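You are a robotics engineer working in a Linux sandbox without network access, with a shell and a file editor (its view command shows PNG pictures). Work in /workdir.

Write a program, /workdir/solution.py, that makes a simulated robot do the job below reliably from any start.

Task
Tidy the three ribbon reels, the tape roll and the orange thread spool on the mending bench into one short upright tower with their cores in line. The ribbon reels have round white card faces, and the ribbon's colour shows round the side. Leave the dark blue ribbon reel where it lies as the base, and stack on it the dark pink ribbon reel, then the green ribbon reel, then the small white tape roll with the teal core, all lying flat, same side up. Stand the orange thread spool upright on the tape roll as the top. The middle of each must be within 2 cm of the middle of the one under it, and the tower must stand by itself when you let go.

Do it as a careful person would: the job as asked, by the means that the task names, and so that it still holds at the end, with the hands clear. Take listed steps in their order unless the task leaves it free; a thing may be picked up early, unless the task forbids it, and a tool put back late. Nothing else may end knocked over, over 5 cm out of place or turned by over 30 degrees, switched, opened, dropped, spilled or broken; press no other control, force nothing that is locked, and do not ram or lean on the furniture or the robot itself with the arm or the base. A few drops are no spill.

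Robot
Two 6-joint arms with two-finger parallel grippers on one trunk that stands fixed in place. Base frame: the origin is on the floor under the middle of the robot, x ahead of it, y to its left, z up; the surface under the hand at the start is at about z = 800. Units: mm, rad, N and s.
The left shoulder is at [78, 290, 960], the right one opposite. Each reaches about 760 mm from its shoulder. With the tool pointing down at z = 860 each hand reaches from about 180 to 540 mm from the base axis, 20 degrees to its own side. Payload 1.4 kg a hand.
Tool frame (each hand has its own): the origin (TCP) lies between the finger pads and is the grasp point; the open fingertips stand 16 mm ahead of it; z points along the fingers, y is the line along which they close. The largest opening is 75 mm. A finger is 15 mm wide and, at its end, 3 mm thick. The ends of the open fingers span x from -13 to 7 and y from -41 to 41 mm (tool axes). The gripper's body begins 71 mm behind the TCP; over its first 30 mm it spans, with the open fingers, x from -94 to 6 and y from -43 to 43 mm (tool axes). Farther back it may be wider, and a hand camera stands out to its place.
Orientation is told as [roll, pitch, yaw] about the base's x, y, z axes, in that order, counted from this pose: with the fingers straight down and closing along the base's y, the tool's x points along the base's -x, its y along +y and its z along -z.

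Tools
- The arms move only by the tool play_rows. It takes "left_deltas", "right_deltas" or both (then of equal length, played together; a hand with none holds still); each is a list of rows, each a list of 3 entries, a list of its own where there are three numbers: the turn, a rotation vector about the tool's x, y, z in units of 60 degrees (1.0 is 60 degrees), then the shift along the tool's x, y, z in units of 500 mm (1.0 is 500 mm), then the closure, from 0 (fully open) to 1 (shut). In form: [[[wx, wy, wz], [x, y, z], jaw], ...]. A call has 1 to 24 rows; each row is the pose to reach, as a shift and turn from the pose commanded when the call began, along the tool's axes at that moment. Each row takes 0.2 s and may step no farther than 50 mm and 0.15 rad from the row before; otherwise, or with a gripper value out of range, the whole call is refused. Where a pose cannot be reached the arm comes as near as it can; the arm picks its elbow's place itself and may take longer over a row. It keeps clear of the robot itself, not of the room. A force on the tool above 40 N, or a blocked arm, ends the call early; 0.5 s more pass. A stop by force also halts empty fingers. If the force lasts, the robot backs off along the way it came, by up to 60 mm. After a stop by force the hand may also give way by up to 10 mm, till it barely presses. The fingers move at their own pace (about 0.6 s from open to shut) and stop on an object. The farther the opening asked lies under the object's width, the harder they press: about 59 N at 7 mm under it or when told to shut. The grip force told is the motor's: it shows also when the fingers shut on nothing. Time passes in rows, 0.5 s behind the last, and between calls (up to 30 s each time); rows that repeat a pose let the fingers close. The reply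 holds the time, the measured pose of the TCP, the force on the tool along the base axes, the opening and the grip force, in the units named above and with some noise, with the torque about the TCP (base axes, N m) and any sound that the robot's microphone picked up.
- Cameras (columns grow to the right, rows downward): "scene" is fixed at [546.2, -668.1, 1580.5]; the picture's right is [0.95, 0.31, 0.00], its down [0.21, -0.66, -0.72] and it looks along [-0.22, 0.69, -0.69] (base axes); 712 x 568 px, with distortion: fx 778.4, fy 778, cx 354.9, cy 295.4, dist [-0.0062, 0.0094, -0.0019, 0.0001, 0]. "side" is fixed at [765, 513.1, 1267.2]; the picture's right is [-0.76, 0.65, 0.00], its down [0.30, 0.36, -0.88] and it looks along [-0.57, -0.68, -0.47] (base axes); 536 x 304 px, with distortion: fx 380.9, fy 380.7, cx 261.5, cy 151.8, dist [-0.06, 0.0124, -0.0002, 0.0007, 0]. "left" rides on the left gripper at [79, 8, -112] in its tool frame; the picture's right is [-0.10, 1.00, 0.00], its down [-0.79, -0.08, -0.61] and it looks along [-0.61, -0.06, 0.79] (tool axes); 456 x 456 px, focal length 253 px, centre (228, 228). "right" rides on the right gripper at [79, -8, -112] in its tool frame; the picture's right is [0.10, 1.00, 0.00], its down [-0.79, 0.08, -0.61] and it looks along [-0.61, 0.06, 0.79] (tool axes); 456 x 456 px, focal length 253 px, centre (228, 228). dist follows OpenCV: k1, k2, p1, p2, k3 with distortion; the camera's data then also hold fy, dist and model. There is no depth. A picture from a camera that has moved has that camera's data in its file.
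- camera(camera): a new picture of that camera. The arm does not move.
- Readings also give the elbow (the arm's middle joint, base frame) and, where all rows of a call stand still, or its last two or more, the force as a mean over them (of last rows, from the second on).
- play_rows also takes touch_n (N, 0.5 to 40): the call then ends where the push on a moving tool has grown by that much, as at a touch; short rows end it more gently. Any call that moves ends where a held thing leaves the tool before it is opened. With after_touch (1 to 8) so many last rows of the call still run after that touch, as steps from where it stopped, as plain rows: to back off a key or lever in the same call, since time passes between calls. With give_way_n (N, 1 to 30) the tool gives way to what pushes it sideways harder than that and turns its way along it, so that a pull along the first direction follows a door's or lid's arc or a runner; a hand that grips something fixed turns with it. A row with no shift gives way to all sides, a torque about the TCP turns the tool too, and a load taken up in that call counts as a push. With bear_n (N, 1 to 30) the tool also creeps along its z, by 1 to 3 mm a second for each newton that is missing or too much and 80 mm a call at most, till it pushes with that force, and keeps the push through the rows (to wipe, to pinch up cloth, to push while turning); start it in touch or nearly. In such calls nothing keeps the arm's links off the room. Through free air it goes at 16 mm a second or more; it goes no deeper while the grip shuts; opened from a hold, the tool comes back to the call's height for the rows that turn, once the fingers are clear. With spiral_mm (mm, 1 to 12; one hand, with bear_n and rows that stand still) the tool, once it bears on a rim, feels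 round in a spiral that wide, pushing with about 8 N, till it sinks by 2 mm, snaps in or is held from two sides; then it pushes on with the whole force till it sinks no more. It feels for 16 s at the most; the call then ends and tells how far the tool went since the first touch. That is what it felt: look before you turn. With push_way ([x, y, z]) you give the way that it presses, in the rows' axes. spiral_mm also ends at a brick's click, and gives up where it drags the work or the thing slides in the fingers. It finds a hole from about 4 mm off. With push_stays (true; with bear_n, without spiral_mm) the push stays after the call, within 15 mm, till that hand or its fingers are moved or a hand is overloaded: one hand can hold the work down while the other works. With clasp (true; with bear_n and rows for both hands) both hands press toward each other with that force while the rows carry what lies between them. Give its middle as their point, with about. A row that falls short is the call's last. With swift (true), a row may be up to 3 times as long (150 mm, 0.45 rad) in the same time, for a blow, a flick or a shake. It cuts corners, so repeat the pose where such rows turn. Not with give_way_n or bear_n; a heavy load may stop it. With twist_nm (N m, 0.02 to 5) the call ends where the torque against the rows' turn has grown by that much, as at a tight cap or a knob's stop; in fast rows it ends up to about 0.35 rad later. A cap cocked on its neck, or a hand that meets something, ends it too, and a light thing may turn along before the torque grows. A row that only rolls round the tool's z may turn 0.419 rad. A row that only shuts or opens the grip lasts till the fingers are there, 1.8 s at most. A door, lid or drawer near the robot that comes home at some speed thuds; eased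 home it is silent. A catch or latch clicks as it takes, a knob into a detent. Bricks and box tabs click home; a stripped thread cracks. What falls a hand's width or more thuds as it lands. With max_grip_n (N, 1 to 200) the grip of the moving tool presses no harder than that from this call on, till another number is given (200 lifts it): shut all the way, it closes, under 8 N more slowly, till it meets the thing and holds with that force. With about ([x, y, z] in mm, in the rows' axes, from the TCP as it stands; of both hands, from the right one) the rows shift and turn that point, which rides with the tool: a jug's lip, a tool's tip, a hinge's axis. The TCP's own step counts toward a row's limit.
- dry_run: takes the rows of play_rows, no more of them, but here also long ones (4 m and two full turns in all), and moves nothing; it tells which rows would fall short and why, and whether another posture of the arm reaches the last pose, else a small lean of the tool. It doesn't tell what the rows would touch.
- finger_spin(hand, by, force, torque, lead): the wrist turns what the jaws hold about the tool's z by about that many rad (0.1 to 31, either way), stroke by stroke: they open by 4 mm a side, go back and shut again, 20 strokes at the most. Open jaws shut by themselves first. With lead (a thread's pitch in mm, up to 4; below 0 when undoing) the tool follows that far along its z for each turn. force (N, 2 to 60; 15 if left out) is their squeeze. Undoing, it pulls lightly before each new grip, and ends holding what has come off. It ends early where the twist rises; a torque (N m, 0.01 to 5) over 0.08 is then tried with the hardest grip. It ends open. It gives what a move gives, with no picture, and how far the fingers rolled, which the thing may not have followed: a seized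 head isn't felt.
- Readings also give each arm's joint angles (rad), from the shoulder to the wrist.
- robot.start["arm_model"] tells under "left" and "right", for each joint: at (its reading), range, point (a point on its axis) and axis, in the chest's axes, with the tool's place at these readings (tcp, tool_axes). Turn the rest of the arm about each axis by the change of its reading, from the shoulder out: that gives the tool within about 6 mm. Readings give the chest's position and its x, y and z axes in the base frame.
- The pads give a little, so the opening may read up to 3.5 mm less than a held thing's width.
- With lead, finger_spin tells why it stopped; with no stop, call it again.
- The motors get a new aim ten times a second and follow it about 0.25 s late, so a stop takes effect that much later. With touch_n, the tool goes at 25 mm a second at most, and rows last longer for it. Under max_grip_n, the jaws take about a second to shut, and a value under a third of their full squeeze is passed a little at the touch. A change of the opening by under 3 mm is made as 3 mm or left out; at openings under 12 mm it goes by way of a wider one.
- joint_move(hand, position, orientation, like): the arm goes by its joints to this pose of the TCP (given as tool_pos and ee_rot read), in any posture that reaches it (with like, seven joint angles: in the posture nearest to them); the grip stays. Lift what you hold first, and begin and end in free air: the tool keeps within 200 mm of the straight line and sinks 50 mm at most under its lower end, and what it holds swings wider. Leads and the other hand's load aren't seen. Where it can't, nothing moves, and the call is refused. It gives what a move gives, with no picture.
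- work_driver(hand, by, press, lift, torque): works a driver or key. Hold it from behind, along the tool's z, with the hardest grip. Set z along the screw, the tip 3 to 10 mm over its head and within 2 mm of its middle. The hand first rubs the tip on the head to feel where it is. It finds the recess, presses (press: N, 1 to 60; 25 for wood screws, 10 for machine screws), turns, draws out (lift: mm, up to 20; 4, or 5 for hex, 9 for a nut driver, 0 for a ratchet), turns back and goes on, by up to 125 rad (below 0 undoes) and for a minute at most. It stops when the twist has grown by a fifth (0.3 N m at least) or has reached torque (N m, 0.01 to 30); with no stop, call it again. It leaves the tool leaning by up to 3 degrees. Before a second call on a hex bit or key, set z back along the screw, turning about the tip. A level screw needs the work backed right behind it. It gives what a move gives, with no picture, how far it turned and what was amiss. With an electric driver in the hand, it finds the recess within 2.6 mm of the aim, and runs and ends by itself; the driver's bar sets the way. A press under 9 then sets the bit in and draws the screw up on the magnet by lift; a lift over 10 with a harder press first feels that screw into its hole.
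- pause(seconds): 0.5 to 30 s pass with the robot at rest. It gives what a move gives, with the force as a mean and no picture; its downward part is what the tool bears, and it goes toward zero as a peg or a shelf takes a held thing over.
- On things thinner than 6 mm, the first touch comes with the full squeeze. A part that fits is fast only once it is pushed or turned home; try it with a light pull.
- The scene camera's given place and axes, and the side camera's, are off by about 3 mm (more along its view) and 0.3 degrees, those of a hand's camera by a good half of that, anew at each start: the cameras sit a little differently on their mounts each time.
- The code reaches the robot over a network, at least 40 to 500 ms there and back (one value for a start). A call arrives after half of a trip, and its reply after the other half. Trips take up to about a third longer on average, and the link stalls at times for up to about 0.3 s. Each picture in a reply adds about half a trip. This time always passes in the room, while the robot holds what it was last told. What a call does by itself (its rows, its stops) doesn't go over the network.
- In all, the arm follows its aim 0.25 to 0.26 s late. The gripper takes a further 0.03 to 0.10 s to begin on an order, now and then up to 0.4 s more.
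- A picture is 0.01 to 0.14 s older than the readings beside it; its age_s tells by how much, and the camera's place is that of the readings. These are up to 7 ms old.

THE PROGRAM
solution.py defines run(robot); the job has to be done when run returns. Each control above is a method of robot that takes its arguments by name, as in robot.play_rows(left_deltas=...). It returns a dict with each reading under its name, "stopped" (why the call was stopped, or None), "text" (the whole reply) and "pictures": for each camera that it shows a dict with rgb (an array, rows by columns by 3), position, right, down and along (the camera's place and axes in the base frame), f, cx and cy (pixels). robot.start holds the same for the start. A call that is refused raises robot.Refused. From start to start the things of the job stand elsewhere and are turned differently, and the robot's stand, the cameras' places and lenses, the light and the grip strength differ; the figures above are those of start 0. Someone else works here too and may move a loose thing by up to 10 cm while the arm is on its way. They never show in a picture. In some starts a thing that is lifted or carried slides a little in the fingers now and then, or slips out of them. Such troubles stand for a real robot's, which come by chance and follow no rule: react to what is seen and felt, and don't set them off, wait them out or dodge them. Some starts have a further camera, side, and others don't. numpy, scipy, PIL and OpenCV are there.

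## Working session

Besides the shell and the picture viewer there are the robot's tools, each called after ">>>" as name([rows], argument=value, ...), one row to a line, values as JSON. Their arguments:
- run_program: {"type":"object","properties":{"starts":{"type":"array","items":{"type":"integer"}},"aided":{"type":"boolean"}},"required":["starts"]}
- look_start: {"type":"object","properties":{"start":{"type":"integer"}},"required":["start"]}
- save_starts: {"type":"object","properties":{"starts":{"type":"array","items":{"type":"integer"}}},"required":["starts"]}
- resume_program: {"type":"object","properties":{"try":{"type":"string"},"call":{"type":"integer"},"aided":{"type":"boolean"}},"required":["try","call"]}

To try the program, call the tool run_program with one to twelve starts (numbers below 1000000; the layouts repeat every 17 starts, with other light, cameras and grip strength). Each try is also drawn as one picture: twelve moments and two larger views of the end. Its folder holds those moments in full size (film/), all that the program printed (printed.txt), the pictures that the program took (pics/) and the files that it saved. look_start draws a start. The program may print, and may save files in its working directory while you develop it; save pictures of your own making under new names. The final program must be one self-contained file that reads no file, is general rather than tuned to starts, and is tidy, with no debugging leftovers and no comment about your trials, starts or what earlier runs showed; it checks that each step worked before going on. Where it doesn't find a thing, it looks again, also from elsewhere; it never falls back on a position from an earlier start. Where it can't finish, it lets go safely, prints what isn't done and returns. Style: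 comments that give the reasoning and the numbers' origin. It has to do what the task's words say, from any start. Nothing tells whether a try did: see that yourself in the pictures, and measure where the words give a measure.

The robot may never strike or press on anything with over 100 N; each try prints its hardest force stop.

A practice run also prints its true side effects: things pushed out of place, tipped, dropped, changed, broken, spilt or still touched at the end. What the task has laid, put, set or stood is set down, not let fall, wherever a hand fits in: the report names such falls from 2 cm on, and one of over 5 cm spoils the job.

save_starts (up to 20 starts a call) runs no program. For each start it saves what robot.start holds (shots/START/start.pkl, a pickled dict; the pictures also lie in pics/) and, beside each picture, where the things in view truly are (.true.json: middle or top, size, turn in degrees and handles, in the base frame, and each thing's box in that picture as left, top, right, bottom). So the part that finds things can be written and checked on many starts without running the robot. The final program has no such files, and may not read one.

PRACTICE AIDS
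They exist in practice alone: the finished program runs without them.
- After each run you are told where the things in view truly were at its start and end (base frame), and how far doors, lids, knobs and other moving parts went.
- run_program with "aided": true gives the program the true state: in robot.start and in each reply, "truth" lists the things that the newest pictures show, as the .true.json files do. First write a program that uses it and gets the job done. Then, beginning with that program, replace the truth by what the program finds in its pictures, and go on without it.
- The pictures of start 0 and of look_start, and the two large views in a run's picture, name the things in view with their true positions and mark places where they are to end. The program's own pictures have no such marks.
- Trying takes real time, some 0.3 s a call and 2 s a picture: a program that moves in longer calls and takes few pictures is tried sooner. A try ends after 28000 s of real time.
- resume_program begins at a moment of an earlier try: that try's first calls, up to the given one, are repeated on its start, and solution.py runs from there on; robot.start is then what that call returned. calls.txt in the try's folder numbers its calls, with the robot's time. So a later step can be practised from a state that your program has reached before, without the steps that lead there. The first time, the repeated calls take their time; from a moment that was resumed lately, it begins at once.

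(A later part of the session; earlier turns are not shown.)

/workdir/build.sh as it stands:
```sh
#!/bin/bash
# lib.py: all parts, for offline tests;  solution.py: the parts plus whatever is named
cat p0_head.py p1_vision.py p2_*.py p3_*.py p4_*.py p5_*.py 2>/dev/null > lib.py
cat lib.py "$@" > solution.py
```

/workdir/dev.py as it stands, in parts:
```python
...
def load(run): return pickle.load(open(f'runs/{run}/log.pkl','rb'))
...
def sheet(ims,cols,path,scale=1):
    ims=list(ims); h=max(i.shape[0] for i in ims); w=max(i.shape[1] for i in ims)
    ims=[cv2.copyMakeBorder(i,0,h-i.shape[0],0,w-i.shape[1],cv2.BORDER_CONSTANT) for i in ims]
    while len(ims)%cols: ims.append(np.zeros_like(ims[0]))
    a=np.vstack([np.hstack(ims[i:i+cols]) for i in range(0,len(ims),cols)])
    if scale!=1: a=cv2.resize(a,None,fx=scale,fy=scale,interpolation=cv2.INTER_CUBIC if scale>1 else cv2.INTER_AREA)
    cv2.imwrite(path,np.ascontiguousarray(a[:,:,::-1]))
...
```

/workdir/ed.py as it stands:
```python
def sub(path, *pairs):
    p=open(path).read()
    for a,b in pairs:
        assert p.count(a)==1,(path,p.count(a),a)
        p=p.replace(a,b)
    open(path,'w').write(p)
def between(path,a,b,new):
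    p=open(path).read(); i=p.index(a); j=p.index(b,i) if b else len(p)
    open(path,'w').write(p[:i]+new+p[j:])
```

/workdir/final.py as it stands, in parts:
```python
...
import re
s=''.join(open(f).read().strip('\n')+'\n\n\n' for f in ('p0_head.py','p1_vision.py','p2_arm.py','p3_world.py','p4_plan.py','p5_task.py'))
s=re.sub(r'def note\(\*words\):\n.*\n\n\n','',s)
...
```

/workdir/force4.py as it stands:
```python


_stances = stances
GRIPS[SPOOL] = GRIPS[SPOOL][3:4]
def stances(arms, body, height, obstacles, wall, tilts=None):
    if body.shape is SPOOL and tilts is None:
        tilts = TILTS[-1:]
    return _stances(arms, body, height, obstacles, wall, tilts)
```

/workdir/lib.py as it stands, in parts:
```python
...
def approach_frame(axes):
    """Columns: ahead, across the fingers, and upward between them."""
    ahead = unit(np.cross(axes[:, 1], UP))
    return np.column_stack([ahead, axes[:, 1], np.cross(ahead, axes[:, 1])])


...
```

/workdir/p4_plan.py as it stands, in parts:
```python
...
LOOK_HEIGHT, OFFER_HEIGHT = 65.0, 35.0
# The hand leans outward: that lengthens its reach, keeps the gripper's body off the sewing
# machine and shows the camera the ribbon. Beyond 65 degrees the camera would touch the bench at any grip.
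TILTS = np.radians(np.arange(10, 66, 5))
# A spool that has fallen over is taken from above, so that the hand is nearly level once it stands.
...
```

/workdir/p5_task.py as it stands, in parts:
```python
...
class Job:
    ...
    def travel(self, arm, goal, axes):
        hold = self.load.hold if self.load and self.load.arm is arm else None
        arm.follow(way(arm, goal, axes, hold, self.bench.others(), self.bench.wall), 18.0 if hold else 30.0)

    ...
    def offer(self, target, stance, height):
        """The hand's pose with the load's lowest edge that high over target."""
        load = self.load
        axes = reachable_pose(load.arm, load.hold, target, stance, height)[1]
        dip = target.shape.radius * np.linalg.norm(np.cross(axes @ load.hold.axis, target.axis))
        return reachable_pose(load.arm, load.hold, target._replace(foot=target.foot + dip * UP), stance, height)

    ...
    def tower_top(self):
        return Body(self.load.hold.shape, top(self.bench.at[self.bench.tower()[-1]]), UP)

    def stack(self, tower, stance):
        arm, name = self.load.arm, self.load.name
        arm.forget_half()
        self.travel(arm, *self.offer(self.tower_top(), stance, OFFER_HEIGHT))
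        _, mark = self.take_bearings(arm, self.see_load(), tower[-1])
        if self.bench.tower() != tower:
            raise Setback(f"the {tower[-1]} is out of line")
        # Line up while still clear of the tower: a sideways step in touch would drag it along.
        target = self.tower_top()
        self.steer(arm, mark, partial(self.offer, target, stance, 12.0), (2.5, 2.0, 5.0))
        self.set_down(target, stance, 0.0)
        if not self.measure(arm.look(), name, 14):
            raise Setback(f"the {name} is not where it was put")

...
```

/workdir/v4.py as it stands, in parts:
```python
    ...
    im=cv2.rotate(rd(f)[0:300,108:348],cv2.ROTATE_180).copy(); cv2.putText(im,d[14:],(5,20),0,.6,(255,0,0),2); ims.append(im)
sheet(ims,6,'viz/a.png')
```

>>> run_program(starts=[777001,1,11])

```text
start 777001: the program ran to its end; ended at 197 s after 110 calls; force stops 0; side effects: none; picture: runs/018_start777001/film.png
truly, at the start (base frame, mm): ribbon reel middle [610.0, -123.0, 812.0], turned 64.0 degrees; ribbon reel middle [498.0, 5.0, 812.0], turned 34.0 degrees; ribbon reel middle [441.0, 153.0, 812.0], turned -41.0 degrees; surgical tape roll middle [631.0, 140.0, 806.0], turned -166.0 degrees; thread spool middle [701.0, -109.0, 825.0], turned -154.0 degrees
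truly, at the end (base frame, mm): ribbon reel middle [498.0, 5.0, 836.0], turned 81.0 degrees; ribbon reel middle [498.0, 5.0, 812.0], turned 34.0 degrees; ribbon reel middle [496.0, 7.0, 860.0], turned -53.0 degrees; surgical tape roll middle [497.0, 6.0, 878.0], turned 176.0 degrees; thread spool middle [497.0, 9.0, 910.0], turned -136.0 degrees; leather tag middle [680.0, -390.0, 802.0], turned 87.0 degrees
truly, parts that move: mending chest top right drawer slides from 0 (shut) to 384 (open) mm: 0 at the start, 0 to 0 on the way, 0 at the end; sewing machine power switch turns from 0 (shut) to 36 (open) degrees: -0 at the start, -0 to -0 on the way, -0 at the end; sewing speed dial turns from 0 (shut) to 120 (open) degrees: 60 at the start, 60 to 60 on the way, 60 at the end; sewing machine handwheel turns from 0 (shut) to 360 (open) degrees: 0 at the start, 0 to 0 on the way, 0 at the end; sewing start button slides from 0 (shut) to 3 (open) mm: -0 at the start, -0 to -0 on the way, -0 at the end; presser foot slides from 0 (shut) to 26 (open) mm: 0.1 at the start, 0.1 to 0.1 on the way, 0.1 at the end; bobbin winder lever turns from 0 (shut) to 36 (open) degrees: -0 at the start, -0 to -0 on the way, -0 at the end; bobbin winder turns from 0 (shut) to 360 (open) degrees: 0 at the start, 0 to 0 on the way, 0 at the end
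8, -5, 800], 'pink ': [499, -4, 824], 'green': [498, -3, 848]} []
PLAN tape roll left cost 0.1 tilt 30.0 grip 11.0 spot None
  see tape roll off [0.9 5.4 0.3] lean [-0.1 -0.6  0. ] sup 100 75
  see tape roll off [-0.8 -0.1  0.2] lean [ 0.  0. -0.] sup 100 75
   miss [ 1.4  0.9 -2.4]
  see tape roll off [-0.7 -1.   0.2] lean [ 0.   0.1 -0. ] sup 97 73
   miss [2.1 0.3 2.7]
  see tape roll off [0.5 0.4 0.6] lean [ 0.   0.1 -0. ] sup 97 73
   miss [ 0.1  0.1 -3.1]
  see tape roll off [ 0.  -0.7  0.4] lean [ 0.   0.1 -0. ] sup 100 75
   miss [-0.2  0.1  0.6]
  held off [-0.6  0.2  0.1] lean [-0.1 -0.7  0. ] sup 91 91 68 w 41.2
  held off [ 0.  0. -0.] lean [-0.3 -0.6  0. ] sup 89 89 50 w 41.2
  see green reel off [-3.   2.1 -1.2] lean [ 0.3  0.5 -0. ] sup 99 68
  held off [ 0.  0. -0.] lean [-0.  0.  0.] sup 90 90 45 w 41.2
  see green reel off [ 0.4 -0.1 -0.8] lean [-0.  0.  0.] sup 99 66
   miss [-1.  0.  2.]
  held off [ 0.  0. -0.] lean [ 0.   0.1 -0. ] sup 92 92 45 w 41.2
   down [-0.4 -0.2  1.3]
   down [-0.4 -0.2  1.3]
  measure tape roll [ 3.  -1.   0.8] sup 100 47
survey {'spool': [703, -119, 800], 'blue ': [498, -5, 800], 'pink ': [499, -4, 824], 'green': [498, -3, 848], 'tape ': [501, -4, 872]} []
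PLAN spool right cost 42.1 tilt 65.0 grip 11.0 spot None
  see spool off [-4.7  4.1  0.2] lean [ 1.7 -0.6  0. ] sup 87 65
  see spool off [ 1.5  0.5 -0.7] lean [ 0.  0. -0.] sup 94 80
   miss [-1.2 -1.7  3.3]
  see spool off [-0.8 -0.8  0.2] lean [ 0.  0. -0.] sup 99 84
   miss [1.2 0.6 5.8]
  see spool off [ 0.5 -2.2 -0.1] lean [-0. -0.  0.] sup 89 79
   miss [-0.2  1.4 -0.7]
  held off [-1.2 -0.4  1.4] lean [-0.2  0.1  0. ] sup 72 72 64 w 29.0
  held off [ 0.3  0.1 -3.4] lean [ 0.1 -0.1  0. ] sup 68 94 80 w 29.0
  see green reel off [-0.1  8.2  0.5] lean [-0.3  0.6  0. ] sup 94 51
  measure tape roll [-1.9  0.6  0.8] sup 100 50
  held off [-0.  0. -0.] lean [ 0.7 -0.7  0. ] sup 93 93 79 w 29.0
  see green reel off [ 0.5  1.3 -0.6] lean [-0.1 -0.1  0. ] sup 100 86
   miss [-3.8 -0.8 -3. ]
  held off [-0.  0. -0.] lean [ 1. -1.  0.] sup 93 93 77 w 29.0
  see green reel off [ 0.7 -0.7 -0. ] lean [-0.1 -0.1  0. ] sup 100 83
   miss [-0.6  0.1 -4.9]
  held off [-0. -0.  0.] lean [-0.1 -0.2  0. ] sup 96 96 66 w 29.0
   down [-1.3 -0.5 -0.4]
   down [-1.3 -0.5 -0.4]
  measure spool [-2.9  0.9  0.8] sup 100 67
survey {'blue ': [498, -5, 800], 'pink ': [499, -4, 824], 'green': [498, -3, 848], 'tape ': [499, -3, 872], 'spool': [495, -3, 885]} []
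The tower stands.

start 1: the program ran to its end; ended at 196 s after 121 calls; force stops 0; side effects: none; picture: runs/018_start1/film.png
truly, at the start (base frame, mm): ribbon reel middle [417.0, -60.0, 812.0], turned -178.0 degrees; ribbon reel middle [526.0, -7.0, 812.0], turned -34.0 degrees; ribbon reel middle [430.0, 237.0, 812.0], turned 155.0 degrees; surgical tape roll middle [550.0, 154.0, 806.0], turned -13.0 degrees; thread spool middle [692.0, -112.0, 825.0], turned -136.0 degrees
truly, at the end (base frame, mm): ribbon reel middle [527.0, -5.0, 836.0], turned -166.0 degrees; ribbon reel middle [526.0, -7.0, 812.0], turned -34.0 degrees; ribbon reel middle [527.0, -5.0, 860.0], turned 130.0 degrees; surgical tape roll middle [525.0, -5.0, 878.0], turned -30.0 degrees; thread spool middle [526.0, -4.0, 910.0], turned -141.0 degrees; tailor chalk middle [643.0, 429.0, 803.0], turned 110.0 degrees
truly, parts that move: sewing machine power switch turns from 0 (shut) to 36 (open) degrees: -0 at the start, -0 to -0 on the way, -0 at the end; sewing speed dial turns from 0 (shut) to 120 (open) degrees: 60 at the start, 60 to 60 on the way, 60 at the end; sewing start button slides from 0 (shut) to 3 (open) mm: -0 at the start, -0 to -0 on the way, -0 at the end; presser foot slides from 0 (shut) to 26 (open) mm: 0.1 at the start, 0.1 to 0.1 on the way, 0.1 at the end; mending chest top right drawer slides from 0 (shut) to 384 (open) mm: 0 at the start, 0 to 0 on the way, 0 at the end; bobbin winder lever turns from 0 (shut) to 36 (open) degrees: -0 at the start, -0 to -0 on the way, -0 at the end; sewing machine handwheel turns from 0 (shut) to 360 (open) degrees: 0 at the start, 0 to 0 on the way, 0 at the end; eyelet press plunger slides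 from 0 (shut) to 29 (open) mm: -0 at the start, -0 to -0 on the way, -0 at the end
 -0.4  0.2] lean [-0. -0.  0.] sup 99 74
   miss [1.6 2.8 1.6]
  see tape roll off [-0.  -0.4 -0.1] lean [ 0. -0.  0.] sup 99 74
   miss [ 1.5 -1.2  1.8]
  see tape roll off [0.3 1.1 0.4] lean [ 0.  0. -0.] sup 100 75
   miss [ 0.1 -1.4  0.8]
  held off [-3.8  1.1 -1.8] lean [-0.1  0.1  0. ] sup 97 97 73 w 40.9
  held off [-0.  0. -0.] lean [-0.  0.  0.] sup 93 93 55 w 40.9
  see green reel off [-2.  -9.6  1.2] lean [ 0.2 -0.1  0. ] sup 99 75
  held off [-0. -0.  0.] lean [ 0.3  0.5 -0. ] sup 94 94 49 w 40.9
  see green reel off [-0.5 -0.5  0.4] lean [ 0.   0.1 -0. ] sup 97 65
   miss [1.4 0.2 2.7]
  held off [ 0.  0. -0.] lean [ 0.1  0.2 -0. ] sup 100 100 42 w 40.9
   down [-1.5 -0.8  0.3]
   down [-1.5 -0.8  0.3]
  measure tape roll [0.5 0.7 1.8] sup 100 45
survey {'spool': [689, -108, 800], 'blue ': [523, -3, 800], 'pink ': [524, -2, 824], 'green': [525, -1, 848], 'tape ': [524, 0, 872]} []
PLAN spool right cost 42.2 tilt 65.0 grip 11.0 spot None
  see spool off [ 0.2  3.9 -1.5] lean [-3.2 -1.1  0. ] sup 99 67
  see spool off [ 1.3 -2.8 -0.6] lean [-0.  0.  0.] sup 95 81
   miss [0.6 1.7 3.3]
  see spool off [ 0.6  0.1 -0.1] lean [-0. -0.  0.] sup 98 83
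   miss [ 0.8 -0.   2.9]
  see spool off [ 0.3  2.9 -0.2] lean [ 0. -0.  0.] sup 97 84
   miss [-2.1 -1.2 -0. ]
  held off [-3.1 -1.2 -2.4] lean [-0.  -0.6  0. ] sup 67 90 80 w 28.7
  held off [-0.  0. -0.] lean [ 0.  -0.1  0. ] sup 88 88 75 w 28.7
  see green reel off [0. 0. 0.] lean [0. 0. 0.] sup 0 0
Setback: the green reel is not where it was
  held off [-0.  0. -0.] lean [ 0.  -0.1  0. ] sup 92 92 80 w 28.7
  see green reel off [0. 0. 0.] lean [0. 0. 0.] sup 0 0
Setback: the green reel is not where it was
  held off [-0. -0. -0.] lean [ 0.4 -0.5  0. ] sup 89 89 77 w 28.7
  see green reel off [ 1.4 -2.7  1.4] lean [ 0.  -0.4  0. ] sup 96 43
  measure tape roll [0.8 0.2 0.4] sup 100 50
  held off [-0.  0. -0.] lean [-0.  0.  0.] sup 89 89 77 w 28.7
  see green reel off [ 2.5 -1.8 -0.8] lean [-0.  0.  0.] sup 97 63
   miss [-1.7  3.   1.7]
  held off [-0.  0. -0.] lean [-0.1  0.1  0. ] sup 89 89 77 w 28.7
  see green reel off [-0.3  0.1  0.3] lean [-0.1  0.   0. ] sup 98 64
   miss [0.4 0.9 0.9]
  held off [-0. -0. -0.] lean [ 0.1 -0.2  0. ] sup 87 87 61 w 28.7
   down [ 0.1 -1.1 -0.5]
   down [ 0.1 -1.1 -0.5]
  measure spool [-3.8  2.2  0.6] sup 90 60
survey {'blue ': [523, -3, 800], 'pink ': [524, -2, 824], 'green': [525, -1, 848], 'tape ': [525, 0, 872], 'spool': [521, 1, 885]} []
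The tower stands.

start 11: the program ran to its end; ended at 210 s after 136 calls; force stops 0; side effects: none; picture: runs/018_start11/film.png
truly, at the start (base frame, mm): ribbon reel middle [535.0, -103.0, 812.0], turned -26.0 degrees; ribbon reel middle [542.0, -10.0, 812.0], turned 2.0 degrees; ribbon reel middle [559.0, 113.0, 812.0], turned -73.0 degrees; surgical tape roll middle [641.0, 120.0, 806.0], turned -150.0 degrees; thread spool middle [662.0, 19.0, 825.0], turned 148.0 degrees; empty bobbin middle [650.0, -260.0, 806.0], turned 90.0 degrees; sewing speed dial middle [722.0, -145.0, 1010.0], turned to 60.0 degrees (shut 0.0, open 120.0); leather tag middle [630.0, -340.0, 802.0], turned 87.0 degrees; sewing machine power switch middle [721.0, -145.0, 882.0], turned to -0.0 degrees (shut 0.0, open 36.0); cloth patch middle [656.0, 303.0, 801.0], its own corners [[720.0, 234.0, 801.0], [723.0, 362.0, 802.0], [596.0, 370.0, 803.0], [593.0, 242.0, 802.0]], 100% lying open
truly, at the end (base frame, mm): ribbon reel middle [538.0, -11.0, 836.0], turned -26.0 degrees; ribbon reel middle [542.0, -10.0, 812.0], turned 3.0 degrees; ribbon reel middle [537.0, -10.0, 860.0], turned -85.0 degrees; surgical tape roll middle [537.0, -12.0, 878.0], turned -175.0 degrees; thread spool middle [537.0, -13.0, 910.0], turned -151.0 degrees; leather tag middle [630.0, -340.0, 802.0], turned 87.0 degrees; notions chest top left drawer middle [520.0, -528.0, 634.0], slid to 0.0 (shut 0.0, open 384.0); cloth patch middle [656.0, 303.0, 801.0], its own corners [[720.0, 234.0, 801.0], [723.0, 362.0, 802.0], [596.0, 370.0, 803.0], [593.0, 242.0, 802.0]], 100% lying open; empty bobbin middle [650.0, -260.0, 806.0], turned 90.0 degrees; eyelet press plunger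 middle [730.0, -440.0, 984.0], slid to -0.0 (shut 0.0, open 29.0)
truly, parts that move: sewing speed dial turns from 0 (shut) to 120 (open) degrees: 60 at the start, 60 to 60 on the way, 60 at the end; sewing machine power switch turns from 0 (shut) to 36 (open) degrees: -0 at the start, -0 to -0 on the way, -0 at the end; mending chest top right drawer slides from 0 (shut) to 384 (open) mm: 0 at the start, 0 to 0 on the way, 0 at the end; sewing machine handwheel turns from 0 (shut) to 360 (open) degrees: 0 at the start, 0 to 0 on the way, 0 at the end; bobbin winder lever turns from 0 (shut) to 36 (open) degrees: -0 at the start, -0 to -0 on the way, -0 at the end; sewing start button slides from 0 (shut) to 3 (open) mm: -0 at the start, -0 to -0 on the way, -0 at the end; presser foot slides from 0 (shut) to 26 (open) mm: 0.1 at the start, 0.1 to 0.1 on the way, 0.1 at the end; eyelet press plunger slides from 0 (shut) to 29 (open) mm: -0 at the start, -0 to -0 on the way, -0 at the end
off [ 6.1  1.2 -4.6] lean [ 0.6  0.4 -0. ] sup 81 47
  see spool off [-0.4  0.7  0.1] lean [ 0.  0. -0.] sup 96 82
   miss [ 2.1 -0.2  3.1]
  see spool off [-0.  -3.6 -0. ] lean [ 0.1 -0.   0. ] sup 95 81
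   miss [-0.7 -0.2  1.2]
  held off [-0.6  0.7  0.3] lean [-0.1 -0.2  0. ] sup 92 92 78 w 28.4
  held off [ 0.  0. -0.] lean [-0.3 -0.9  0. ] sup 86 86 73 w 28.4
  see green reel off [ 0.1 -3.  -0.4] lean [-0.  -1.7  0. ] sup 15 7
Setback: the green reel is not where it was
  held off [-0. -0. -0.] lean [-0.1 -0.3  0. ] sup 92 92 79 w 28.4
  see green reel off [0. 0. 0.] lean [0. 0. 0.] sup 0 0
Setback: the green reel is not where it was
  held off [ 0.  0. -0.] lean [-0.2 -0.6  0. ] sup 75 75 65 w 28.4
  see green reel off [0. 0. 0.] lean [0. 0. 0.] sup 0 0
Setback: the green reel is not where it was
  held off [ 0.  0. -0.] lean [ 0.1 -0.2  0. ] sup 86 86 73 w 28.4
  held off [-0.  0.  0.] lean [ 0.   0.3 -0. ] sup 87 87 74 w 28.4
   down [ 1.  -1.4 -0. ]
   down [ 1.  -1.4 -0. ]
survey {'blue ': [541, -18, 800], 'pink ': [538, -22, 824], 'green': [539, -22, 848], 'tape ': [538, -24, 872], 'spool': [570, 98, 800]} []
PLAN spool left cost 39.4 tilt 65.0 grip 11.0 spot None
  see spool off [-2.2  3.  -0.9] lean [-1.2 -0.6  0. ] sup 85 58
  see spool off [ 1.3 -0.6 -1. ] lean [ 0.  0. -0.] sup 98 83
   miss [-0.8 -0.5  2.2]
  see spool off [ 0.7  1.3 -0.2] lean [-0. -0.  0.] sup 94 80
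   miss [-0.1 -0.6  0.7]
  held off [-0.6  0.5 -0.4] lean [-0.3 -0.1  0. ] sup 87 87 74 w 28.2
  held off [ 0.  0. -0.] lean [-0.1 -0.2  0. ] sup 87 87 74 w 28.2
  see green reel off [0. 0. 0.] lean [0. 0. 0.] sup 0 0
Setback: the green reel is not where it was
  held off [-0. -0. -0.] lean [-0.2 -0.3  0. ] sup 87 87 74 w 28.2
  see green reel off [0. 0. 0.] lean [0. 0. 0.] sup 0 0
Setback: the green reel is not where it was
  held off [ 0. -0.  0.] lean [ 0.4 -0.4  0. ] sup 94 94 80 w 28.2
  see green reel off [ 6.3 28.7 10.4] lean [-4.4 -0.2  0. ] sup 67 37
  measure tape roll [-1.  -2.   2.1] sup 100 51
  held off [ 0. -0. -0.] lean [ 0.2 -0.4  0. ] sup 94 94 80 w 28.2
  see green reel off [0.7 0.6 1.2] lean [ 0.1  0.1 -0. ] sup 91 63
   miss [-0.7 -1.1 -2. ]
  held off [ 0. -0. -0.] lean [-0.3 -0.4  0. ] sup 96 96 68 w 28.2
   down [-0.   0.5  0.6]
   down [-0.   0.5  0.6]
  measure spool [-2.5 -2.5  0.9] sup 91 51
survey {'blue ': [541, -18, 800], 'pink ': [538, -22, 824], 'green': [539, -22, 848], 'tape ': [537, -26, 872], 'spool': [534, -28, 885]} []
The tower stands.
```

```bash
cd /workdir && ls runs/018_start1/pics | grep png | tail -22 | tr '\n' ' '; python3 - <<'EOF'
from dev import *
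import glob
ims=[]
for d,n in (('018_start1',12),('018_start11',12)):
    fs=sorted(glob.glob(f'runs/{d}/pics/*_left.png')+glob.glob(f'runs/{d}/pics/*_right.png'))[-n:-3]
    for f in fs[1:]:
        im=cv2.imread(f)[:,:,::-1].copy(); cv2.putText(im,f.split('/')[-1],(5,440),0,.8,(255,0,0),2); ims.append(im)
sheet(ims,4,'viz/a.png',.7)
EOF
```

```text
083_left.png 087_left.png 089_left.png 092_left.png 094_left.png 098_left.png 099_scene.png 107_right.png 109_right.png 112_right.png 114_right.png 117_right.png 120_right.png 123_right.png 125_right.png 127_right.png 130_right.png 132_right.png 134_right.png 136_right.png 140_right.png 145_scene.png 
```

View /workdir/viz/a.png

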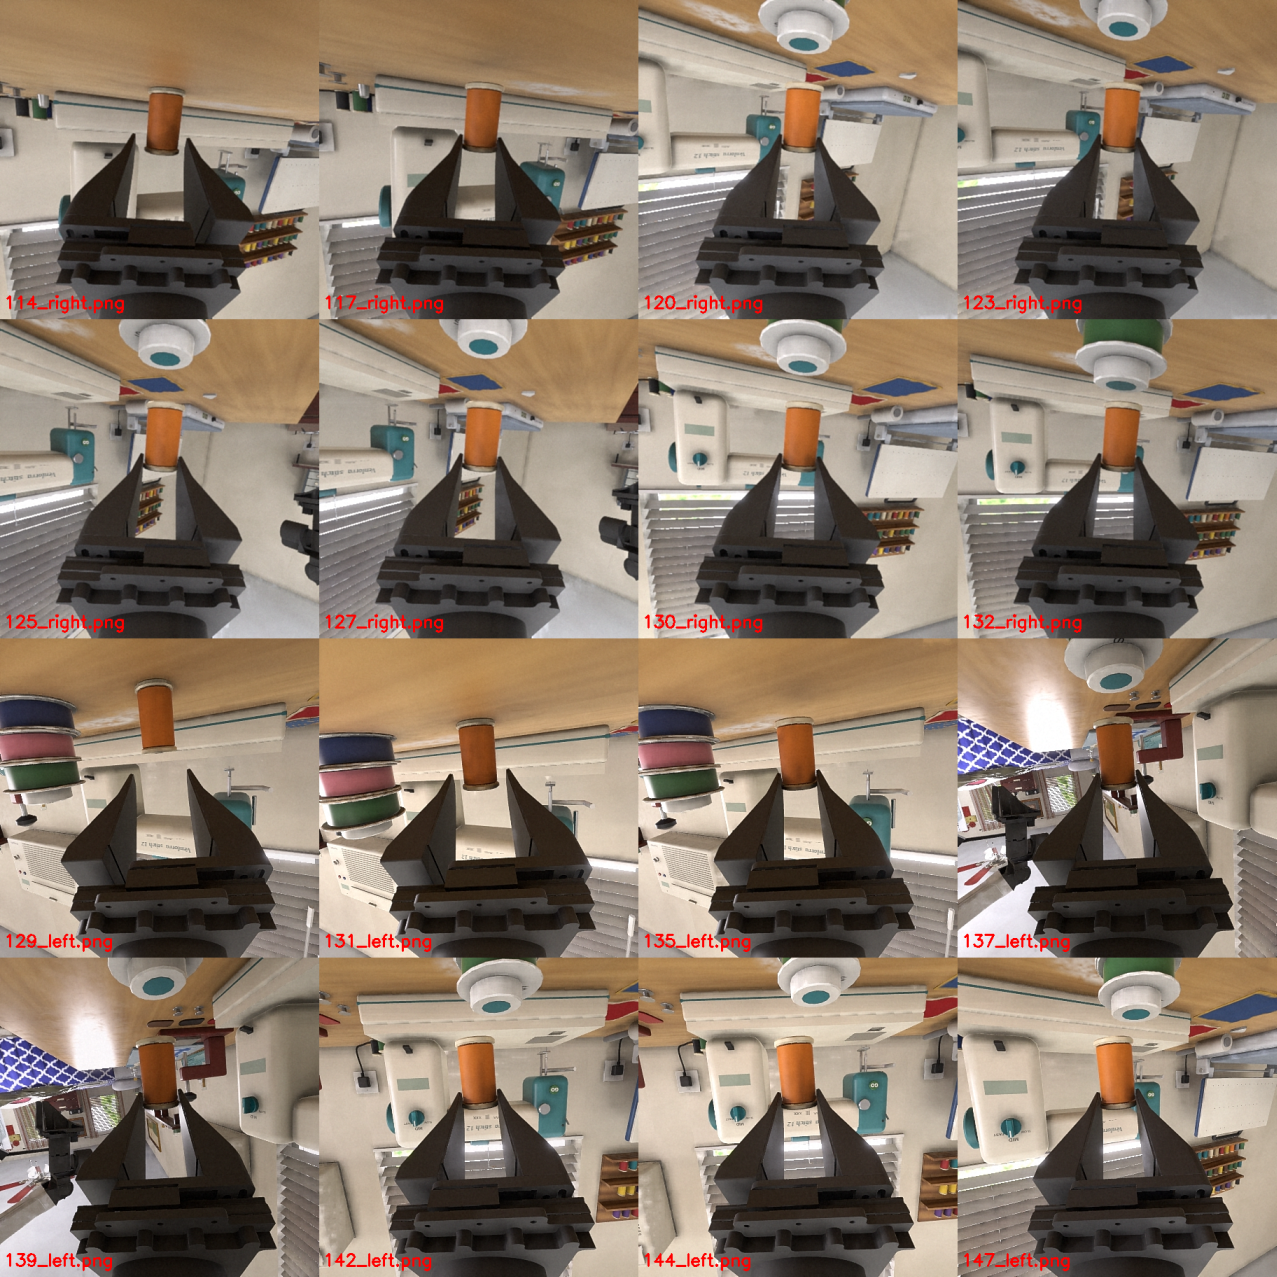

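```bash
cd /workdir && python3 - <<'EOF'
from ed import sub
sub('p5_task.py',('''        self.travel(arm, *self.offer(self.tower_top(), stance, OFFER_HEIGHT))
''','''        place, axes = self.offer(self.tower_top(), stance, OFFER_HEIGHT)
        # With the fingers over 16 mm up the load, the ribbon under it would leave the picture,
        # whose edge sinks by 1 mm for every 3 mm that the hand stays back.
        back = 3 * max(0.0, self.load.grip.tips - 16.0)
        self.travel(arm, place - back * approach_frame(axes)[:, 0], axes)
'''))
sub('p4_plan.py',('''# machine and shows the camera the ribbon. Beyond 65 degrees the camera would touch the bench at any grip.
''','''# machine and shows the camera the ribbon. Beyond 65 degrees the camera meets the bench at any grip.
'''))
EOF
./build.sh force4.py
```

```text
(no output)
```

>>> run_program(starts=[1,11,12])

```text
start 1: the program ran to its end; ended at 190 s after 115 calls; force stops 0; side effects: none; picture: runs/019_start1/film.png
truly, at the start (base frame, mm): ribbon reel middle [417.0, -60.0, 812.0], turned -178.0 degrees; ribbon reel middle [526.0, -7.0, 812.0], turned -34.0 degrees; ribbon reel middle [430.0, 237.0, 812.0], turned 155.0 degrees; surgical tape roll middle [550.0, 154.0, 806.0], turned -13.0 degrees; thread spool middle [692.0, -112.0, 825.0], turned -136.0 degrees
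truly, at the end (base frame, mm): ribbon reel middle [527.0, -9.0, 836.0], turned -166.0 degrees; ribbon reel middle [526.0, -7.0, 812.0], turned -34.0 degrees; ribbon reel middle [529.0, -11.0, 860.0], turned 131.0 degrees; surgical tape roll middle [529.0, -12.0, 878.0], turned -30.0 degrees; thread spool middle [531.0, -12.0, 910.0], turned -120.0 degrees; tailor chalk middle [643.0, 429.0, 803.0], turned 110.0 degrees
truly, parts that move: sewing machine power switch turns from 0 (shut) to 36 (open) degrees: -0 at the start, -0 to -0 on the way, -0 at the end; sewing speed dial turns from 0 (shut) to 120 (open) degrees: 60 at the start, 60 to 60 on the way, 60 at the end; sewing start button slides from 0 (shut) to 3 (open) mm: -0 at the start, -0 to -0 on the way, -0 at the end; presser foot slides from 0 (shut) to 26 (open) mm: 0.1 at the start, 0.1 to 0.1 on the way, 0.1 at the end; mending chest top right drawer slides from 0 (shut) to 384 (open) mm: 0 at the start, 0 to 0 on the way, 0 at the end; bobbin winder lever turns from 0 (shut) to 36 (open) degrees: -0 at the start, -0 to -0 on the way, -0 at the end; eyelet press plunger slides from 0 (shut) to 29 (open) mm: -0 at the start, -0 to -0 on the way, -0 at the end; sewing machine handwheel turns from 0 (shut) to 360 (open) degrees: 0 at the start, 0 to 0 on the way, 0 at the end
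1.2  2.9]
   down [ 3.2 -1.2 -0.8]
  measure green reel [-0.   1.1  0.7] sup 97 85
survey {'spool': [689, -108, 800], 'tape ': [546, 160, 800], 'blue ': [523, -3, 800], 'pink ': [526, -4, 824], 'green': [528, -6, 848]} []
PLAN tape roll left cost 0.1 tilt 30.0 grip 11.0 spot None
  see tape roll off [ 5.5 -0.7 -0.2] lean [ 0.5 -0.5  0. ] sup 100 75
  see tape roll off [-1.  -0.7 -0.5] lean [-0.  0.  0.] sup 100 75
   miss [1.8 1.  4. ]
  see tape roll off [-0.6 -1.2  0. ] lean [-0.   0.1  0. ] sup 100 75
   miss [2.5 0.9 1.6]
  see tape roll off [-0.1  0.3  1.1] lean [-0.  0.  0.] sup 99 74
   miss [ 0.1  0.9 -3. ]
  see tape roll off [-0.  -0.1  0.3] lean [-0.  0.  0.] sup 97 73
   miss [-0.1  1.  -1.8]
  held off [-0.4  0.2 -0. ] lean [-0.1 -0.4  0. ] sup 92 92 69 w 40.9
  held off [ 0.  0. -0.] lean [-0.1  0.1  0. ] sup 85 85 51 w 40.9
  see green reel off [ -2.5 -12.3  -0.3] lean [-0.   0.2  0. ] sup 95 77
  held off [ 0.  0. -0.] lean [ 0.1 -0.1  0. ] sup 86 86 44 w 40.9
  see green reel off [-0.9 -0.6  1.1] lean [ 0.1  0.  -0. ] sup 99 70
   miss [ 0.6 -0.9  1.9]
  held off [ 0.  0. -0.] lean [ 0.1  0.1 -0. ] sup 91 91 41 w 40.9
   down [-0.4  1.4  1. ]
   down [-0.4  1.4  1. ]
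  measure tape roll [ 0.7 -1.3  1.5] sup 100 43
survey {'spool': [689, -108, 800], 'blue ': [523, -3, 800], 'pink ': [526, -4, 824], 'green': [528, -6, 848], 'tape ': [530, -6, 872]} []
PLAN spool right cost 42.2 tilt 65.0 grip 11.0 spot None
  see spool off [ 0.2  3.6 -1.7] lean [-3.2 -1.   0. ] sup 94 74
  see spool off [ 2.2 -2.4 -0.5] lean [-0.  0.  0.] sup 93 79
   miss [-2.   2.7  1.4]
  see spool off [-0.2 -0.   0.5] lean [-0.  0.  0.] sup 94 80
   miss [-1.   0.9  1.6]
  see spool off [ 0.7  0.5 -0.6] lean [ 0.  0. -0.] sup 91 79
   miss [-0.3 -2.1  0.8]
  held off [-1.6 -0.6  1.2] lean [ 0.1 -0.3  0. ] sup 72 72 64 w 28.7
  held off [ 0.9  0.7 -3.8] lean [ 0.3 -0.3  0. ] sup 70 87 75 w 28.7
  see green reel off [ 0.1 -2.3 -0.1] lean [-0.4  0.2  0. ] sup 96 86
  measure tape roll [0.3 0.2 0.4] sup 100 52
  held off [-0. -0.  0.] lean [ 0.1 -0.2  0. ] sup 83 83 71 w 28.7
  see green reel off [ 0.4 -1.3  1.5] lean [ 0. -0.  0.] sup 97 71
   miss [-1.1  1.4 -2.7]
  held off [ 0. -0.  0.] lean [ 0.1 -0.1  0. ] sup 86 86 59 w 28.7
   down [ 0.2 -0.7 -0.6]
   down [ 0.2 -0.7 -0.6]
  measure spool [-2.  -2.7  0.6] sup 84 48
survey {'blue ': [523, -3, 800], 'pink ': [526, -4, 824], 'green': [528, -6, 848], 'tape ': [530, -5, 872], 'spool': [528, -9, 885]} []
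The tower stands.

start 11: the program ran to its end; ended at 328 s after 216 calls; force stops 0; side effects: none; picture: runs/019_start11/film.png
truly, at the start (base frame, mm): ribbon reel middle [535.0, -103.0, 812.0], turned -26.0 degrees; ribbon reel middle [542.0, -10.0, 812.0], turned 2.0 degrees; ribbon reel middle [559.0, 113.0, 812.0], turned -73.0 degrees; surgical tape roll middle [641.0, 120.0, 806.0], turned -150.0 degrees; thread spool middle [662.0, 19.0, 825.0], turned 148.0 degrees; empty bobbin middle [650.0, -260.0, 806.0], turned 90.0 degrees; sewing speed dial middle [722.0, -145.0, 1010.0], turned to 60.0 degrees (shut 0.0, open 120.0); leather tag middle [630.0, -340.0, 802.0], turned 87.0 degrees; sewing machine power switch middle [721.0, -145.0, 882.0], turned to -0.0 degrees (shut 0.0, open 36.0); cloth patch middle [656.0, 303.0, 801.0], its own corners [[720.0, 234.0, 801.0], [723.0, 362.0, 802.0], [596.0, 370.0, 803.0], [593.0, 242.0, 802.0]], 100% lying open
truly, at the end (base frame, mm): ribbon reel middle [540.0, -12.0, 836.0], turned -28.0 degrees; ribbon reel middle [542.0, -10.0, 812.0], turned 1.0 degrees; ribbon reel middle [538.0, -11.0, 860.0], turned -86.0 degrees; surgical tape roll middle [539.0, -11.0, 878.0], turned -176.0 degrees; thread spool middle [541.0, -10.0, 910.0], turned 119.0 degrees; leather tag middle [630.0, -340.0, 802.0], turned 87.0 degrees; cloth patch middle [656.0, 303.0, 801.0], its own corners [[720.0, 234.0, 801.0], [723.0, 362.0, 802.0], [596.0, 370.0, 803.0], [593.0, 242.0, 802.0]], 100% lying open; notions chest top left drawer middle [520.0, -528.0, 634.0], slid to 0.0 (shut 0.0, open 384.0); empty bobbin middle [650.0, -260.0, 806.0], turned 90.0 degrees; eyelet press plunger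 middle [730.0, -440.0, 984.0], slid to -0.0 (shut 0.0, open 29.0)
truly, parts that move: sewing speed dial turns from 0 (shut) to 120 (open) degrees: 60 at the start, 60 to 60 on the way, 60 at the end; sewing machine power switch turns from 0 (shut) to 36 (open) degrees: -0 at the start, -0 to -0 on the way, -0 at the end; mending chest top right drawer slides from 0 (shut) to 384 (open) mm: 0 at the start, 0 to 0 on the way, 0 at the end; sewing machine handwheel turns from 0 (shut) to 360 (open) degrees: 0 at the start, 0 to 0 on the way, 0 at the end; bobbin winder lever turns from 0 (shut) to 36 (open) degrees: -0 at the start, -0 to -0 on the way, -0 at the end; sewing start button slides from 0 (shut) to 3 (open) mm: -0 at the start, -0 to -0 on the way, -0 at the end; presser foot slides from 0 (shut) to 26 (open) mm: 0.1 at the start, 0.1 to 0.1 on the way, 0.1 at the end; eyelet press plunger slides from 0 (shut) to 29 (open) mm: -0 at the start, -0 to -0 on the way, -0 at the end
wn [0.2 2.1 1.2]
   down [0.2 2.1 1.2]
survey {'blue ': [541, -18, 800], 'pink ': [538, -20, 824], 'green': [537, -19, 848], 'tape ': [479, 48, 800], 'spool': [570, 102, 800]} []
PLAN tape roll left cost 0.4 tilt 35.0 grip 11.0 spot None
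  see tape roll off [-8.2 10.6  6.3] lean [ 0.8 -2.5  0. ] sup 100 75
  see tape roll off [-0.3  1.2  0.2] lean [ 0.  0. -0.] sup 100 75
   miss [ 3.9 -0.9  0.7]
  see tape roll off [ 0.4 -0.2  0.1] lean [ 0.  0. -0.] sup 100 75
   miss [1.2 1.2 1.8]
  held off [-0.7  0.4  0.4] lean [-0.2 -0.7  0. ] sup 98 98 59 w 40.7
  held off [ 0.  0. -0.] lean [ 0.2 -0.2  0. ] sup 97 97 65 w 40.7
  see green reel off [ 5.2  3.4 -0.3] lean [ 0.3  0.5 -0. ] sup 89 74
  held off [-0. -0. -0.] lean [-0.3 -0.3  0. ] sup 96 96 53 w 40.7
  see green reel off [1.1 2.4 0.3] lean [ 0.  0. -0.] sup 92 71
   miss [-0.8 -3.2  1.1]
  held off [ 0.  0. -0.] lean [-0.4 -0.5  0. ] sup 94 94 50 w 40.7
  see green reel off [ 0.1 -0.4  0.2] lean [-0.  0.  0.] sup 97 67
   miss [-1.8  0.3 -2.5]
  held off [ 0.  0. -0.] lean [-0.1 -0.   0. ] sup 94 94 48 w 40.7
   down [-1.2  0.1  2.1]
   down [-1.2  0.1  2.1]
  measure tape roll [ 2.4 -1.3  0.8] sup 100 47
survey {'blue ': [541, -18, 800], 'pink ': [538, -20, 824], 'green': [537, -19, 848], 'spool': [570, 102, 800], 'tape ': [539, -20, 872]} []
PLAN spool left cost 38.0 tilt 65.0 grip 11.0 spot None
  see spool off [ 4.   6.6 -7.2] lean [ 0.  -0.5  0. ] sup 91 53
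  see spool off [ 2.3 -1.2 -1.3] lean [-0.  0.  0.] sup 98 83
   miss [-2.7  1.1  2. ]
  see spool off [-0.6 -2.9 -0.3] lean [-0. -0.  0.] sup 96 82
   miss [-0.2  1.9 -0.4]
  held off [-1.9  0.8 -1.5] lean [-0.4 -0.2  0. ] sup 94 94 80 w 29.0
  held off [-0. -0. -0.] lean [-0.3 -0.6  0. ] sup 85 85 72 w 29.0
  see green reel off [5.9 4.7 1.5] lean [ 0.3  0.4 -0. ] sup 91 82
  measure tape roll [-0.6  0.7  1.1] sup 92 48
  held off [-0. -0. -0.] lean [-0.2 -0.6  0. ] sup 87 87 74 w 29.0
  see green reel off [0.5 1.9 0.9] lean [ 0.1  0.1 -0. ] sup 93 63
   miss [-1.9 -2.6 -3.7]
  held off [-0. -0. -0.] lean [-0.4 -0.4  0. ] sup 84 84 71 w 29.0
  see green reel off [-0.   0.6  0. ] lean [ 0. -0.  0.] sup 98 56
   miss [ 1.8 -0.3 -0. ]
  held off [-0. -0. -0.] lean [-0.1 -0.1  0. ] sup 91 91 63 w 29.0
   down [ 0.3  1.7 -0.3]
   down [ 0.3  1.7 -0.3]
  measure spool [-1.9  1.   0.8] sup 86 49
survey {'blue ': [541, -18, 800], 'pink ': [538, -20, 824], 'green': [537, -19, 848], 'tape ': [538, -19, 872], 'spool': [537, -16, 885]} []
The tower stands.

start 12: the program ran to its end; ended at 152 s after 101 calls; force stops 0; side effects: none; picture: runs/019_start12/film.png
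truly, at the start (base frame, mm): ribbon reel middle [473.0, -102.0, 812.0], turned -61.0 degrees; ribbon reel middle [644.0, 38.0, 812.0], turned 87.0 degrees; ribbon reel middle [457.0, 182.0, 812.0], turned 24.0 degrees; surgical tape roll middle [706.0, 221.0, 806.0], turned -131.0 degrees; thread spool middle [625.0, -36.0, 825.0], turned -155.0 degrees
truly, at the end (base frame, mm): ribbon reel middle [644.0, 39.0, 836.0], turned -41.0 degrees; ribbon reel middle [644.0, 38.0, 812.0], turned 87.0 degrees; ribbon reel middle [643.0, 38.0, 860.0], turned 15.0 degrees; surgical tape roll middle [647.0, 36.0, 878.0], turned -160.0 degrees; thread spool middle [649.0, 32.0, 910.0], turned -159.0 degrees; notions chest top left drawer middle [570.0, -479.0, 634.0], slid to 0.0 (shut 0.0, open 384.0)
truly, parts that move: notions chest top left drawer slides from 0 (shut) to 384 (open) mm: 0 at the start, 0 to 0 on the way, 0 at the end; sewing machine power switch turns from 0 (shut) to 36 (open) degrees: -0 at the start, -0 to -0 on the way, -0 at the end; sewing speed dial turns from 0 (shut) to 120 (open) degrees: 60 at the start, 60 to 60 on the way, 60 at the end; sewing machine handwheel turns from 0 (shut) to 360 (open) degrees: 0 at the start, 0 to 0 on the way, 0 at the end; sewing start button slides from 0 (shut) to 3 (open) mm: -0 at the start, -0 to -0 on the way, -0 at the end; bobbin winder lever turns from 0 (shut) to 36 (open) degrees: -0 at the start, -0 to -0 on the way, -0 at the end; eyelet press plunger slides from 0 (shut) to 29 (open) mm: -0 at the start, -0 to -0 on the way, -0 at the end; presser foot slides from 0 (shut) to 26 (open) mm: 0.1 at the start, 0.1 to 0.1 on the way, 0.1 at the end
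 3.6 tilt 45.0 grip 11.0 spot None
  see tape roll off [-0.1  0.5  0.6] lean [-0.1 -0.2  0. ] sup 99 74
  see tape roll off [-0.1 -0.7  0.3] lean [-0.   0.1  0. ] sup 99 74
   miss [-0.7  1.4 -1.6]
  see tape roll off [-0.3 -2.7 -0.2] lean [-0.  0.  0.] sup 100 75
   miss [ 0.9  1.1 -1.3]
  see tape roll off [ 0.9  1.2 -0. ] lean [-0.   0.1  0. ] sup 87 65
   miss [-0.2 -0.2  2.3]
  see tape roll off [-0.2  0.1 -0. ] lean [ 0.   0.1 -0. ] sup 88 66
   miss [ 1.3 -0.5  0.5]
  held off [-0.6 -0.1  0.1] lean [-0.1 -0.6  0. ] sup 96 96 72 w 40.0
  held off [-0.9  0.7 -5.5] lean [-0.4 -0.2  0. ] sup 31 69 46 w 39.8
  see green reel off [ 3.5 -3.3  0.3] lean [ 0.7  0.7 -0. ] sup 85 75
  held off [ 0. -0. -0.] lean [ 0.1  0.4 -0. ] sup 76 76 48 w 39.8
  see green reel off [ 0.2 -0.5 -0.3] lean [-0.  -0.1  0. ] sup 91 73
   miss [1.6 0.6 3.7]
  held off [ 0. -0.  0.] lean [ 0.3  0.6 -0. ] sup 80 80 44 w 39.8
   down [ 0.8 -0.2  3.6]
   down [ 1.7 -0.7  1.6]
  measure tape roll [ 3.7 -0.7  1. ] sup 74 39
survey {'spool': [622, -35, 800], 'blue ': [641, 39, 800], 'pink ': [639, 38, 824], 'green': [639, 38, 848], 'tape ': [644, 36, 872]} []
PLAN spool left cost 40.4 tilt 65.0 grip 11.0 spot None
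  see spool off [-1.6 -2.1  1.3] lean [ 0.4 -0.1  0. ] sup 94 73
  see spool off [ 2.9  1.7 -0.3] lean [ 0. -0.  0.] sup 93 79
   miss [-3.5 -0.9  0.2]
  see spool off [ 1.1 -1.2 -0.4] lean [ 0. -0.  0.] sup 89 76
   miss [-1.6  0.7  0.4]
  held off [-2.1  0.7  1.1] lean [-0.1 -0.3  0. ] sup 69 69 59 w 28.8
  held off [-0.6  0.2 -3.5] lean [-0.1 -0.5  0. ] sup 71 88 75 w 28.8
  see green reel off [ 6.2  1.7 -2. ] lean [-0.4  0.2  0. ] sup 85 76
  measure tape roll [ 1.1 -1.3 -0.3] sup 90 46
  held off [-0. -0.  0.] lean [-0.1  0.2  0. ] sup 88 88 75 w 28.8
  see green reel off [-1.6 -1.1  1.7] lean [ 0.1 -0.1  0. ] sup 92 58
   miss [-0.   2.6 -1.7]
  held off [-0. -0.  0.] lean [-0.3 -0.1  0. ] sup 86 86 73 w 28.8
  see green reel off [-1.5 -2.8  0.3] lean [ 0.  -0.1  0. ] sup 91 59
   miss [-0.4  2.4 -2.2]
  held off [-0. -0.  0.] lean [-0.3  0.   0. ] sup 86 86 73 w 28.8
  see green reel off [-0.1 -0.2 -0.1] lean [ 0.  -0.1  0. ] sup 90 53
   miss [ 0.4  1.5 -2.5]
  held off [-0. -0.  0.] lean [-0.2 -0.3  0. ] sup 90 90 63 w 28.8
   down [-0.3 -2.2  0.1]
   down [-0.3 -2.2  0.1]
  measure spool [-2.   2.1  0.9] sup 91 61
survey {'blue ': [641, 39, 800], 'pink ': [639, 38, 824], 'green': [639, 38, 848], 'tape ': [645, 35, 872], 'spool': [642, 35, 885]} []
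The tower stands.
```

```bash
cd /workdir && grep -n -E "PLAN|Setback|survey|hidden|lookout" runs/019_start11/printed.txt | cut -c1-200; echo; awk '/PLAN tape/{c++} c==1' runs/019_start11/printed.txt | head -70 | cut -c1-140
```

```text
1:survey {'spool': [662, 12, 800], 'tape ': [641, 113, 800], 'blue ': [541, -18, 800], 'pink ': [533, -113, 800], 'green': [558, 107, 800]} []
2:PLAN pink reel right cost 0.4 tilt 30.0 grip 2.0 spot None
23:survey {'spool': [662, 12, 800], 'tape ': [641, 113, 800], 'blue ': [541, -18, 800], 'green': [558, 107, 800], 'pink ': [538, -20, 824]} []
24:PLAN green reel left cost 0.4 tilt 35.0 grip 2.0 spot None
45:survey {'spool': [662, 12, 800], 'tape ': [641, 113, 800], 'blue ': [541, -18, 800], 'pink ': [538, -20, 824], 'green': [537, -19, 848]} []
46:PLAN tape roll left cost 0.9 tilt 40.0 grip 11.0 spot None
69:survey {'spool': [662, 12, 800], 'blue ': [541, -18, 800], 'pink ': [538, -20, 824], 'green': [537, -19, 848], 'tape ': [538, -20, 872]} []
70:PLAN spool left cost 39.1 tilt 65.0 grip 11.0 spot None
88:Setback: the hand did not get into place at the spool
89:survey {'spool': [662, 12, 800], 'blue ': [541, -18, 800], 'pink ': [538, -20, 824], 'green': [537, -19, 848], 'tape ': [538, -20, 872]} []
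90:PLAN tape roll left cost 0.4 tilt 35.0 grip 11.0 spot [479.  50. 800.]
104:survey {'spool': [662, 12, 800], 'blue ': [541, -18, 800], 'pink ': [538, -20, 824], 'green': [537, -19, 848], 'tape ': [538, -20, 872]} []
105:PLAN tape roll left cost 0.4 tilt 35.0 grip 11.0 spot [479.  50. 800.]
123:survey {'spool': [662, 12, 800], 'blue ': [541, -18, 800], 'pink ': [538, -20, 824], 'green': [537, -19, 848], 'tape ': [479, 48, 800]} []
124:PLAN spool left cost 51.4 tilt 65.0 grip 11.0 spot [569. 100. 800.]
139:survey {'blue ': [541, -18, 800], 'pink ': [538, -20, 824], 'green': [537, -19, 848], 'tape ': [479, 48, 800], 'spool': [570, 102, 800]} []
140:PLAN tape roll left cost 0.4 tilt 35.0 grip 11.0 spot None
159:survey {'blue ': [541, -18, 800], 'pink ': [538, -20, 824], 'green': [537, -19, 848], 'spool': [570, 102, 800], 'tape ': [539, -20, 872]} []
160:PLAN spool left cost 38.0 tilt 65.0 grip 11.0 spot None
180:survey {'blue ': [541, -18, 800], 'pink ': [538, -20, 824], 'green': [537, -19, 848], 'tape ': [538, -19, 872], 'spool': [537, -16, 885]} []

PLAN tape roll left cost 0.9 tilt 40.0 grip 11.0 spot None
  see tape roll off [ 1.7  6.9 -1.1] lean [-1.6 -0.2  0. ] sup 100 75
  see tape roll off [-0.2  0.   0.1] lean [-0.  0.  0.] sup 100 75
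   miss [ 3.  -1.1  3.4]
  see tape roll off [ 0.1 -0.4 -0.2] lean [-0.   0.1  0. ] sup 100 75
   miss [3.3 0.8 4. ]
  see tape roll off [-1.  -1.9  0.7] lean [-0.   0.1  0. ] sup 97 73
   miss [-0.2  1.7 -3.1]
  see tape roll off [ 0.2 -0.4 -0. ] lean [-0.   0.1  0. ] sup 100 75
   miss [-1.5  1.9 -1.2]
  held off [-1.7  0.3 -1.4] lean [-0.2 -0.3  0. ] sup 92 92 69 w 40.7
  held off [-0.  0. -0.] lean [-0.3 -0.7  0. ] sup 91 91 60 w 40.7
  see green reel off [ 1.9  6.8 -0. ] lean [ 0.9 -0.3  0. ] sup 98 87
  held off [ 0.  0. -0.] lean [-0.6 -0.2  0. ] sup 91 91 51 w 40.7
  see green reel off [ 1.3  2.  -1. ] lean [ 0.  0. -0.] sup 89 71
   miss [-2.5 -0.8  0.1]
  held off [-0.  0. -0.] lean [-0.8 -0.4  0. ] sup 89 89 51 w 40.7
  see green reel off [-0.2 -0.3  0. ] lean [ 0.   0.1 -0. ] sup 95 69
   miss [-2.3 -0.8 -0.8]
  held off [-0.  0. -0.] lean [ 0.   0.1 -0. ] sup 94 94 50 w 40.7
   down [0.6 0.  1. ]
   down [0.6 0.  1. ]
  measure tape roll [ 0.5 -1.1  1.4] sup 90 46
survey {'spool': [662, 12, 800], 'blue ': [541, -18, 800], 'pink ': [538, -20, 824], 'green': [537, -19, 848], 'tape ': [538, -20, 872]} []
PLAN spool left cost 39.1 tilt 65.0 grip 11.0 spot None
  see spool off [ 6.3  3.4 -1.8] lean [ 1.1  2.6 -0. ] sup 80 43
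  see spool off [ 0.8  0.6 -2.9] lean [ 0.1 -0.1  0. ] sup 91 77
   miss [-2.9 -1.7 -1.5]
  see spool off [ 0.6 -0.6 -0.3] lean [ 0.1 -0.   0. ] sup 95 81
   miss [-1.7  1.  -4. ]
  see spool off [ 1.  -3.8  0. ] lean [ 0.1 -0.1  0. ] sup 84 71
   miss [-1.1  1.7  2.3]
  see spool off [ 0.3 -0.5  0.2] lean [ 0.1 -0.1  0. ] sup 87 74
   miss [-1.2  1.7  2.6]
  see spool off [-0.2 -0.  -0.1] lean [ 0.1 -0.1  0. ] sup 86 73
   miss [0.3 1.9 4. ]
  see spool off [-0.4 -0.1 -0.1] lean [ 0.1 -0.1  0. ] sup 85 72
   miss [0.5 2.  4.1]
  see spool off [-0.1 -0.1  0.1] lean [ 0.  -0.1  0. ] sup 81 69
   miss [0.4 2.1 4.2]
  see spool off [-0.2  0.1 -0.1] lean [ 0.1 -0.1  0. ] sup 82 70
   miss [0.5 2.1 4.2]
Setback: the hand did not get into place at the spool
survey {'spool': [662, 12, 800], 'blue ': [541, -18, 800], 'pink ': [538, -20, 824], 'green': [537, -19, 848], 'tape ': [538, -20, 872]} []
```

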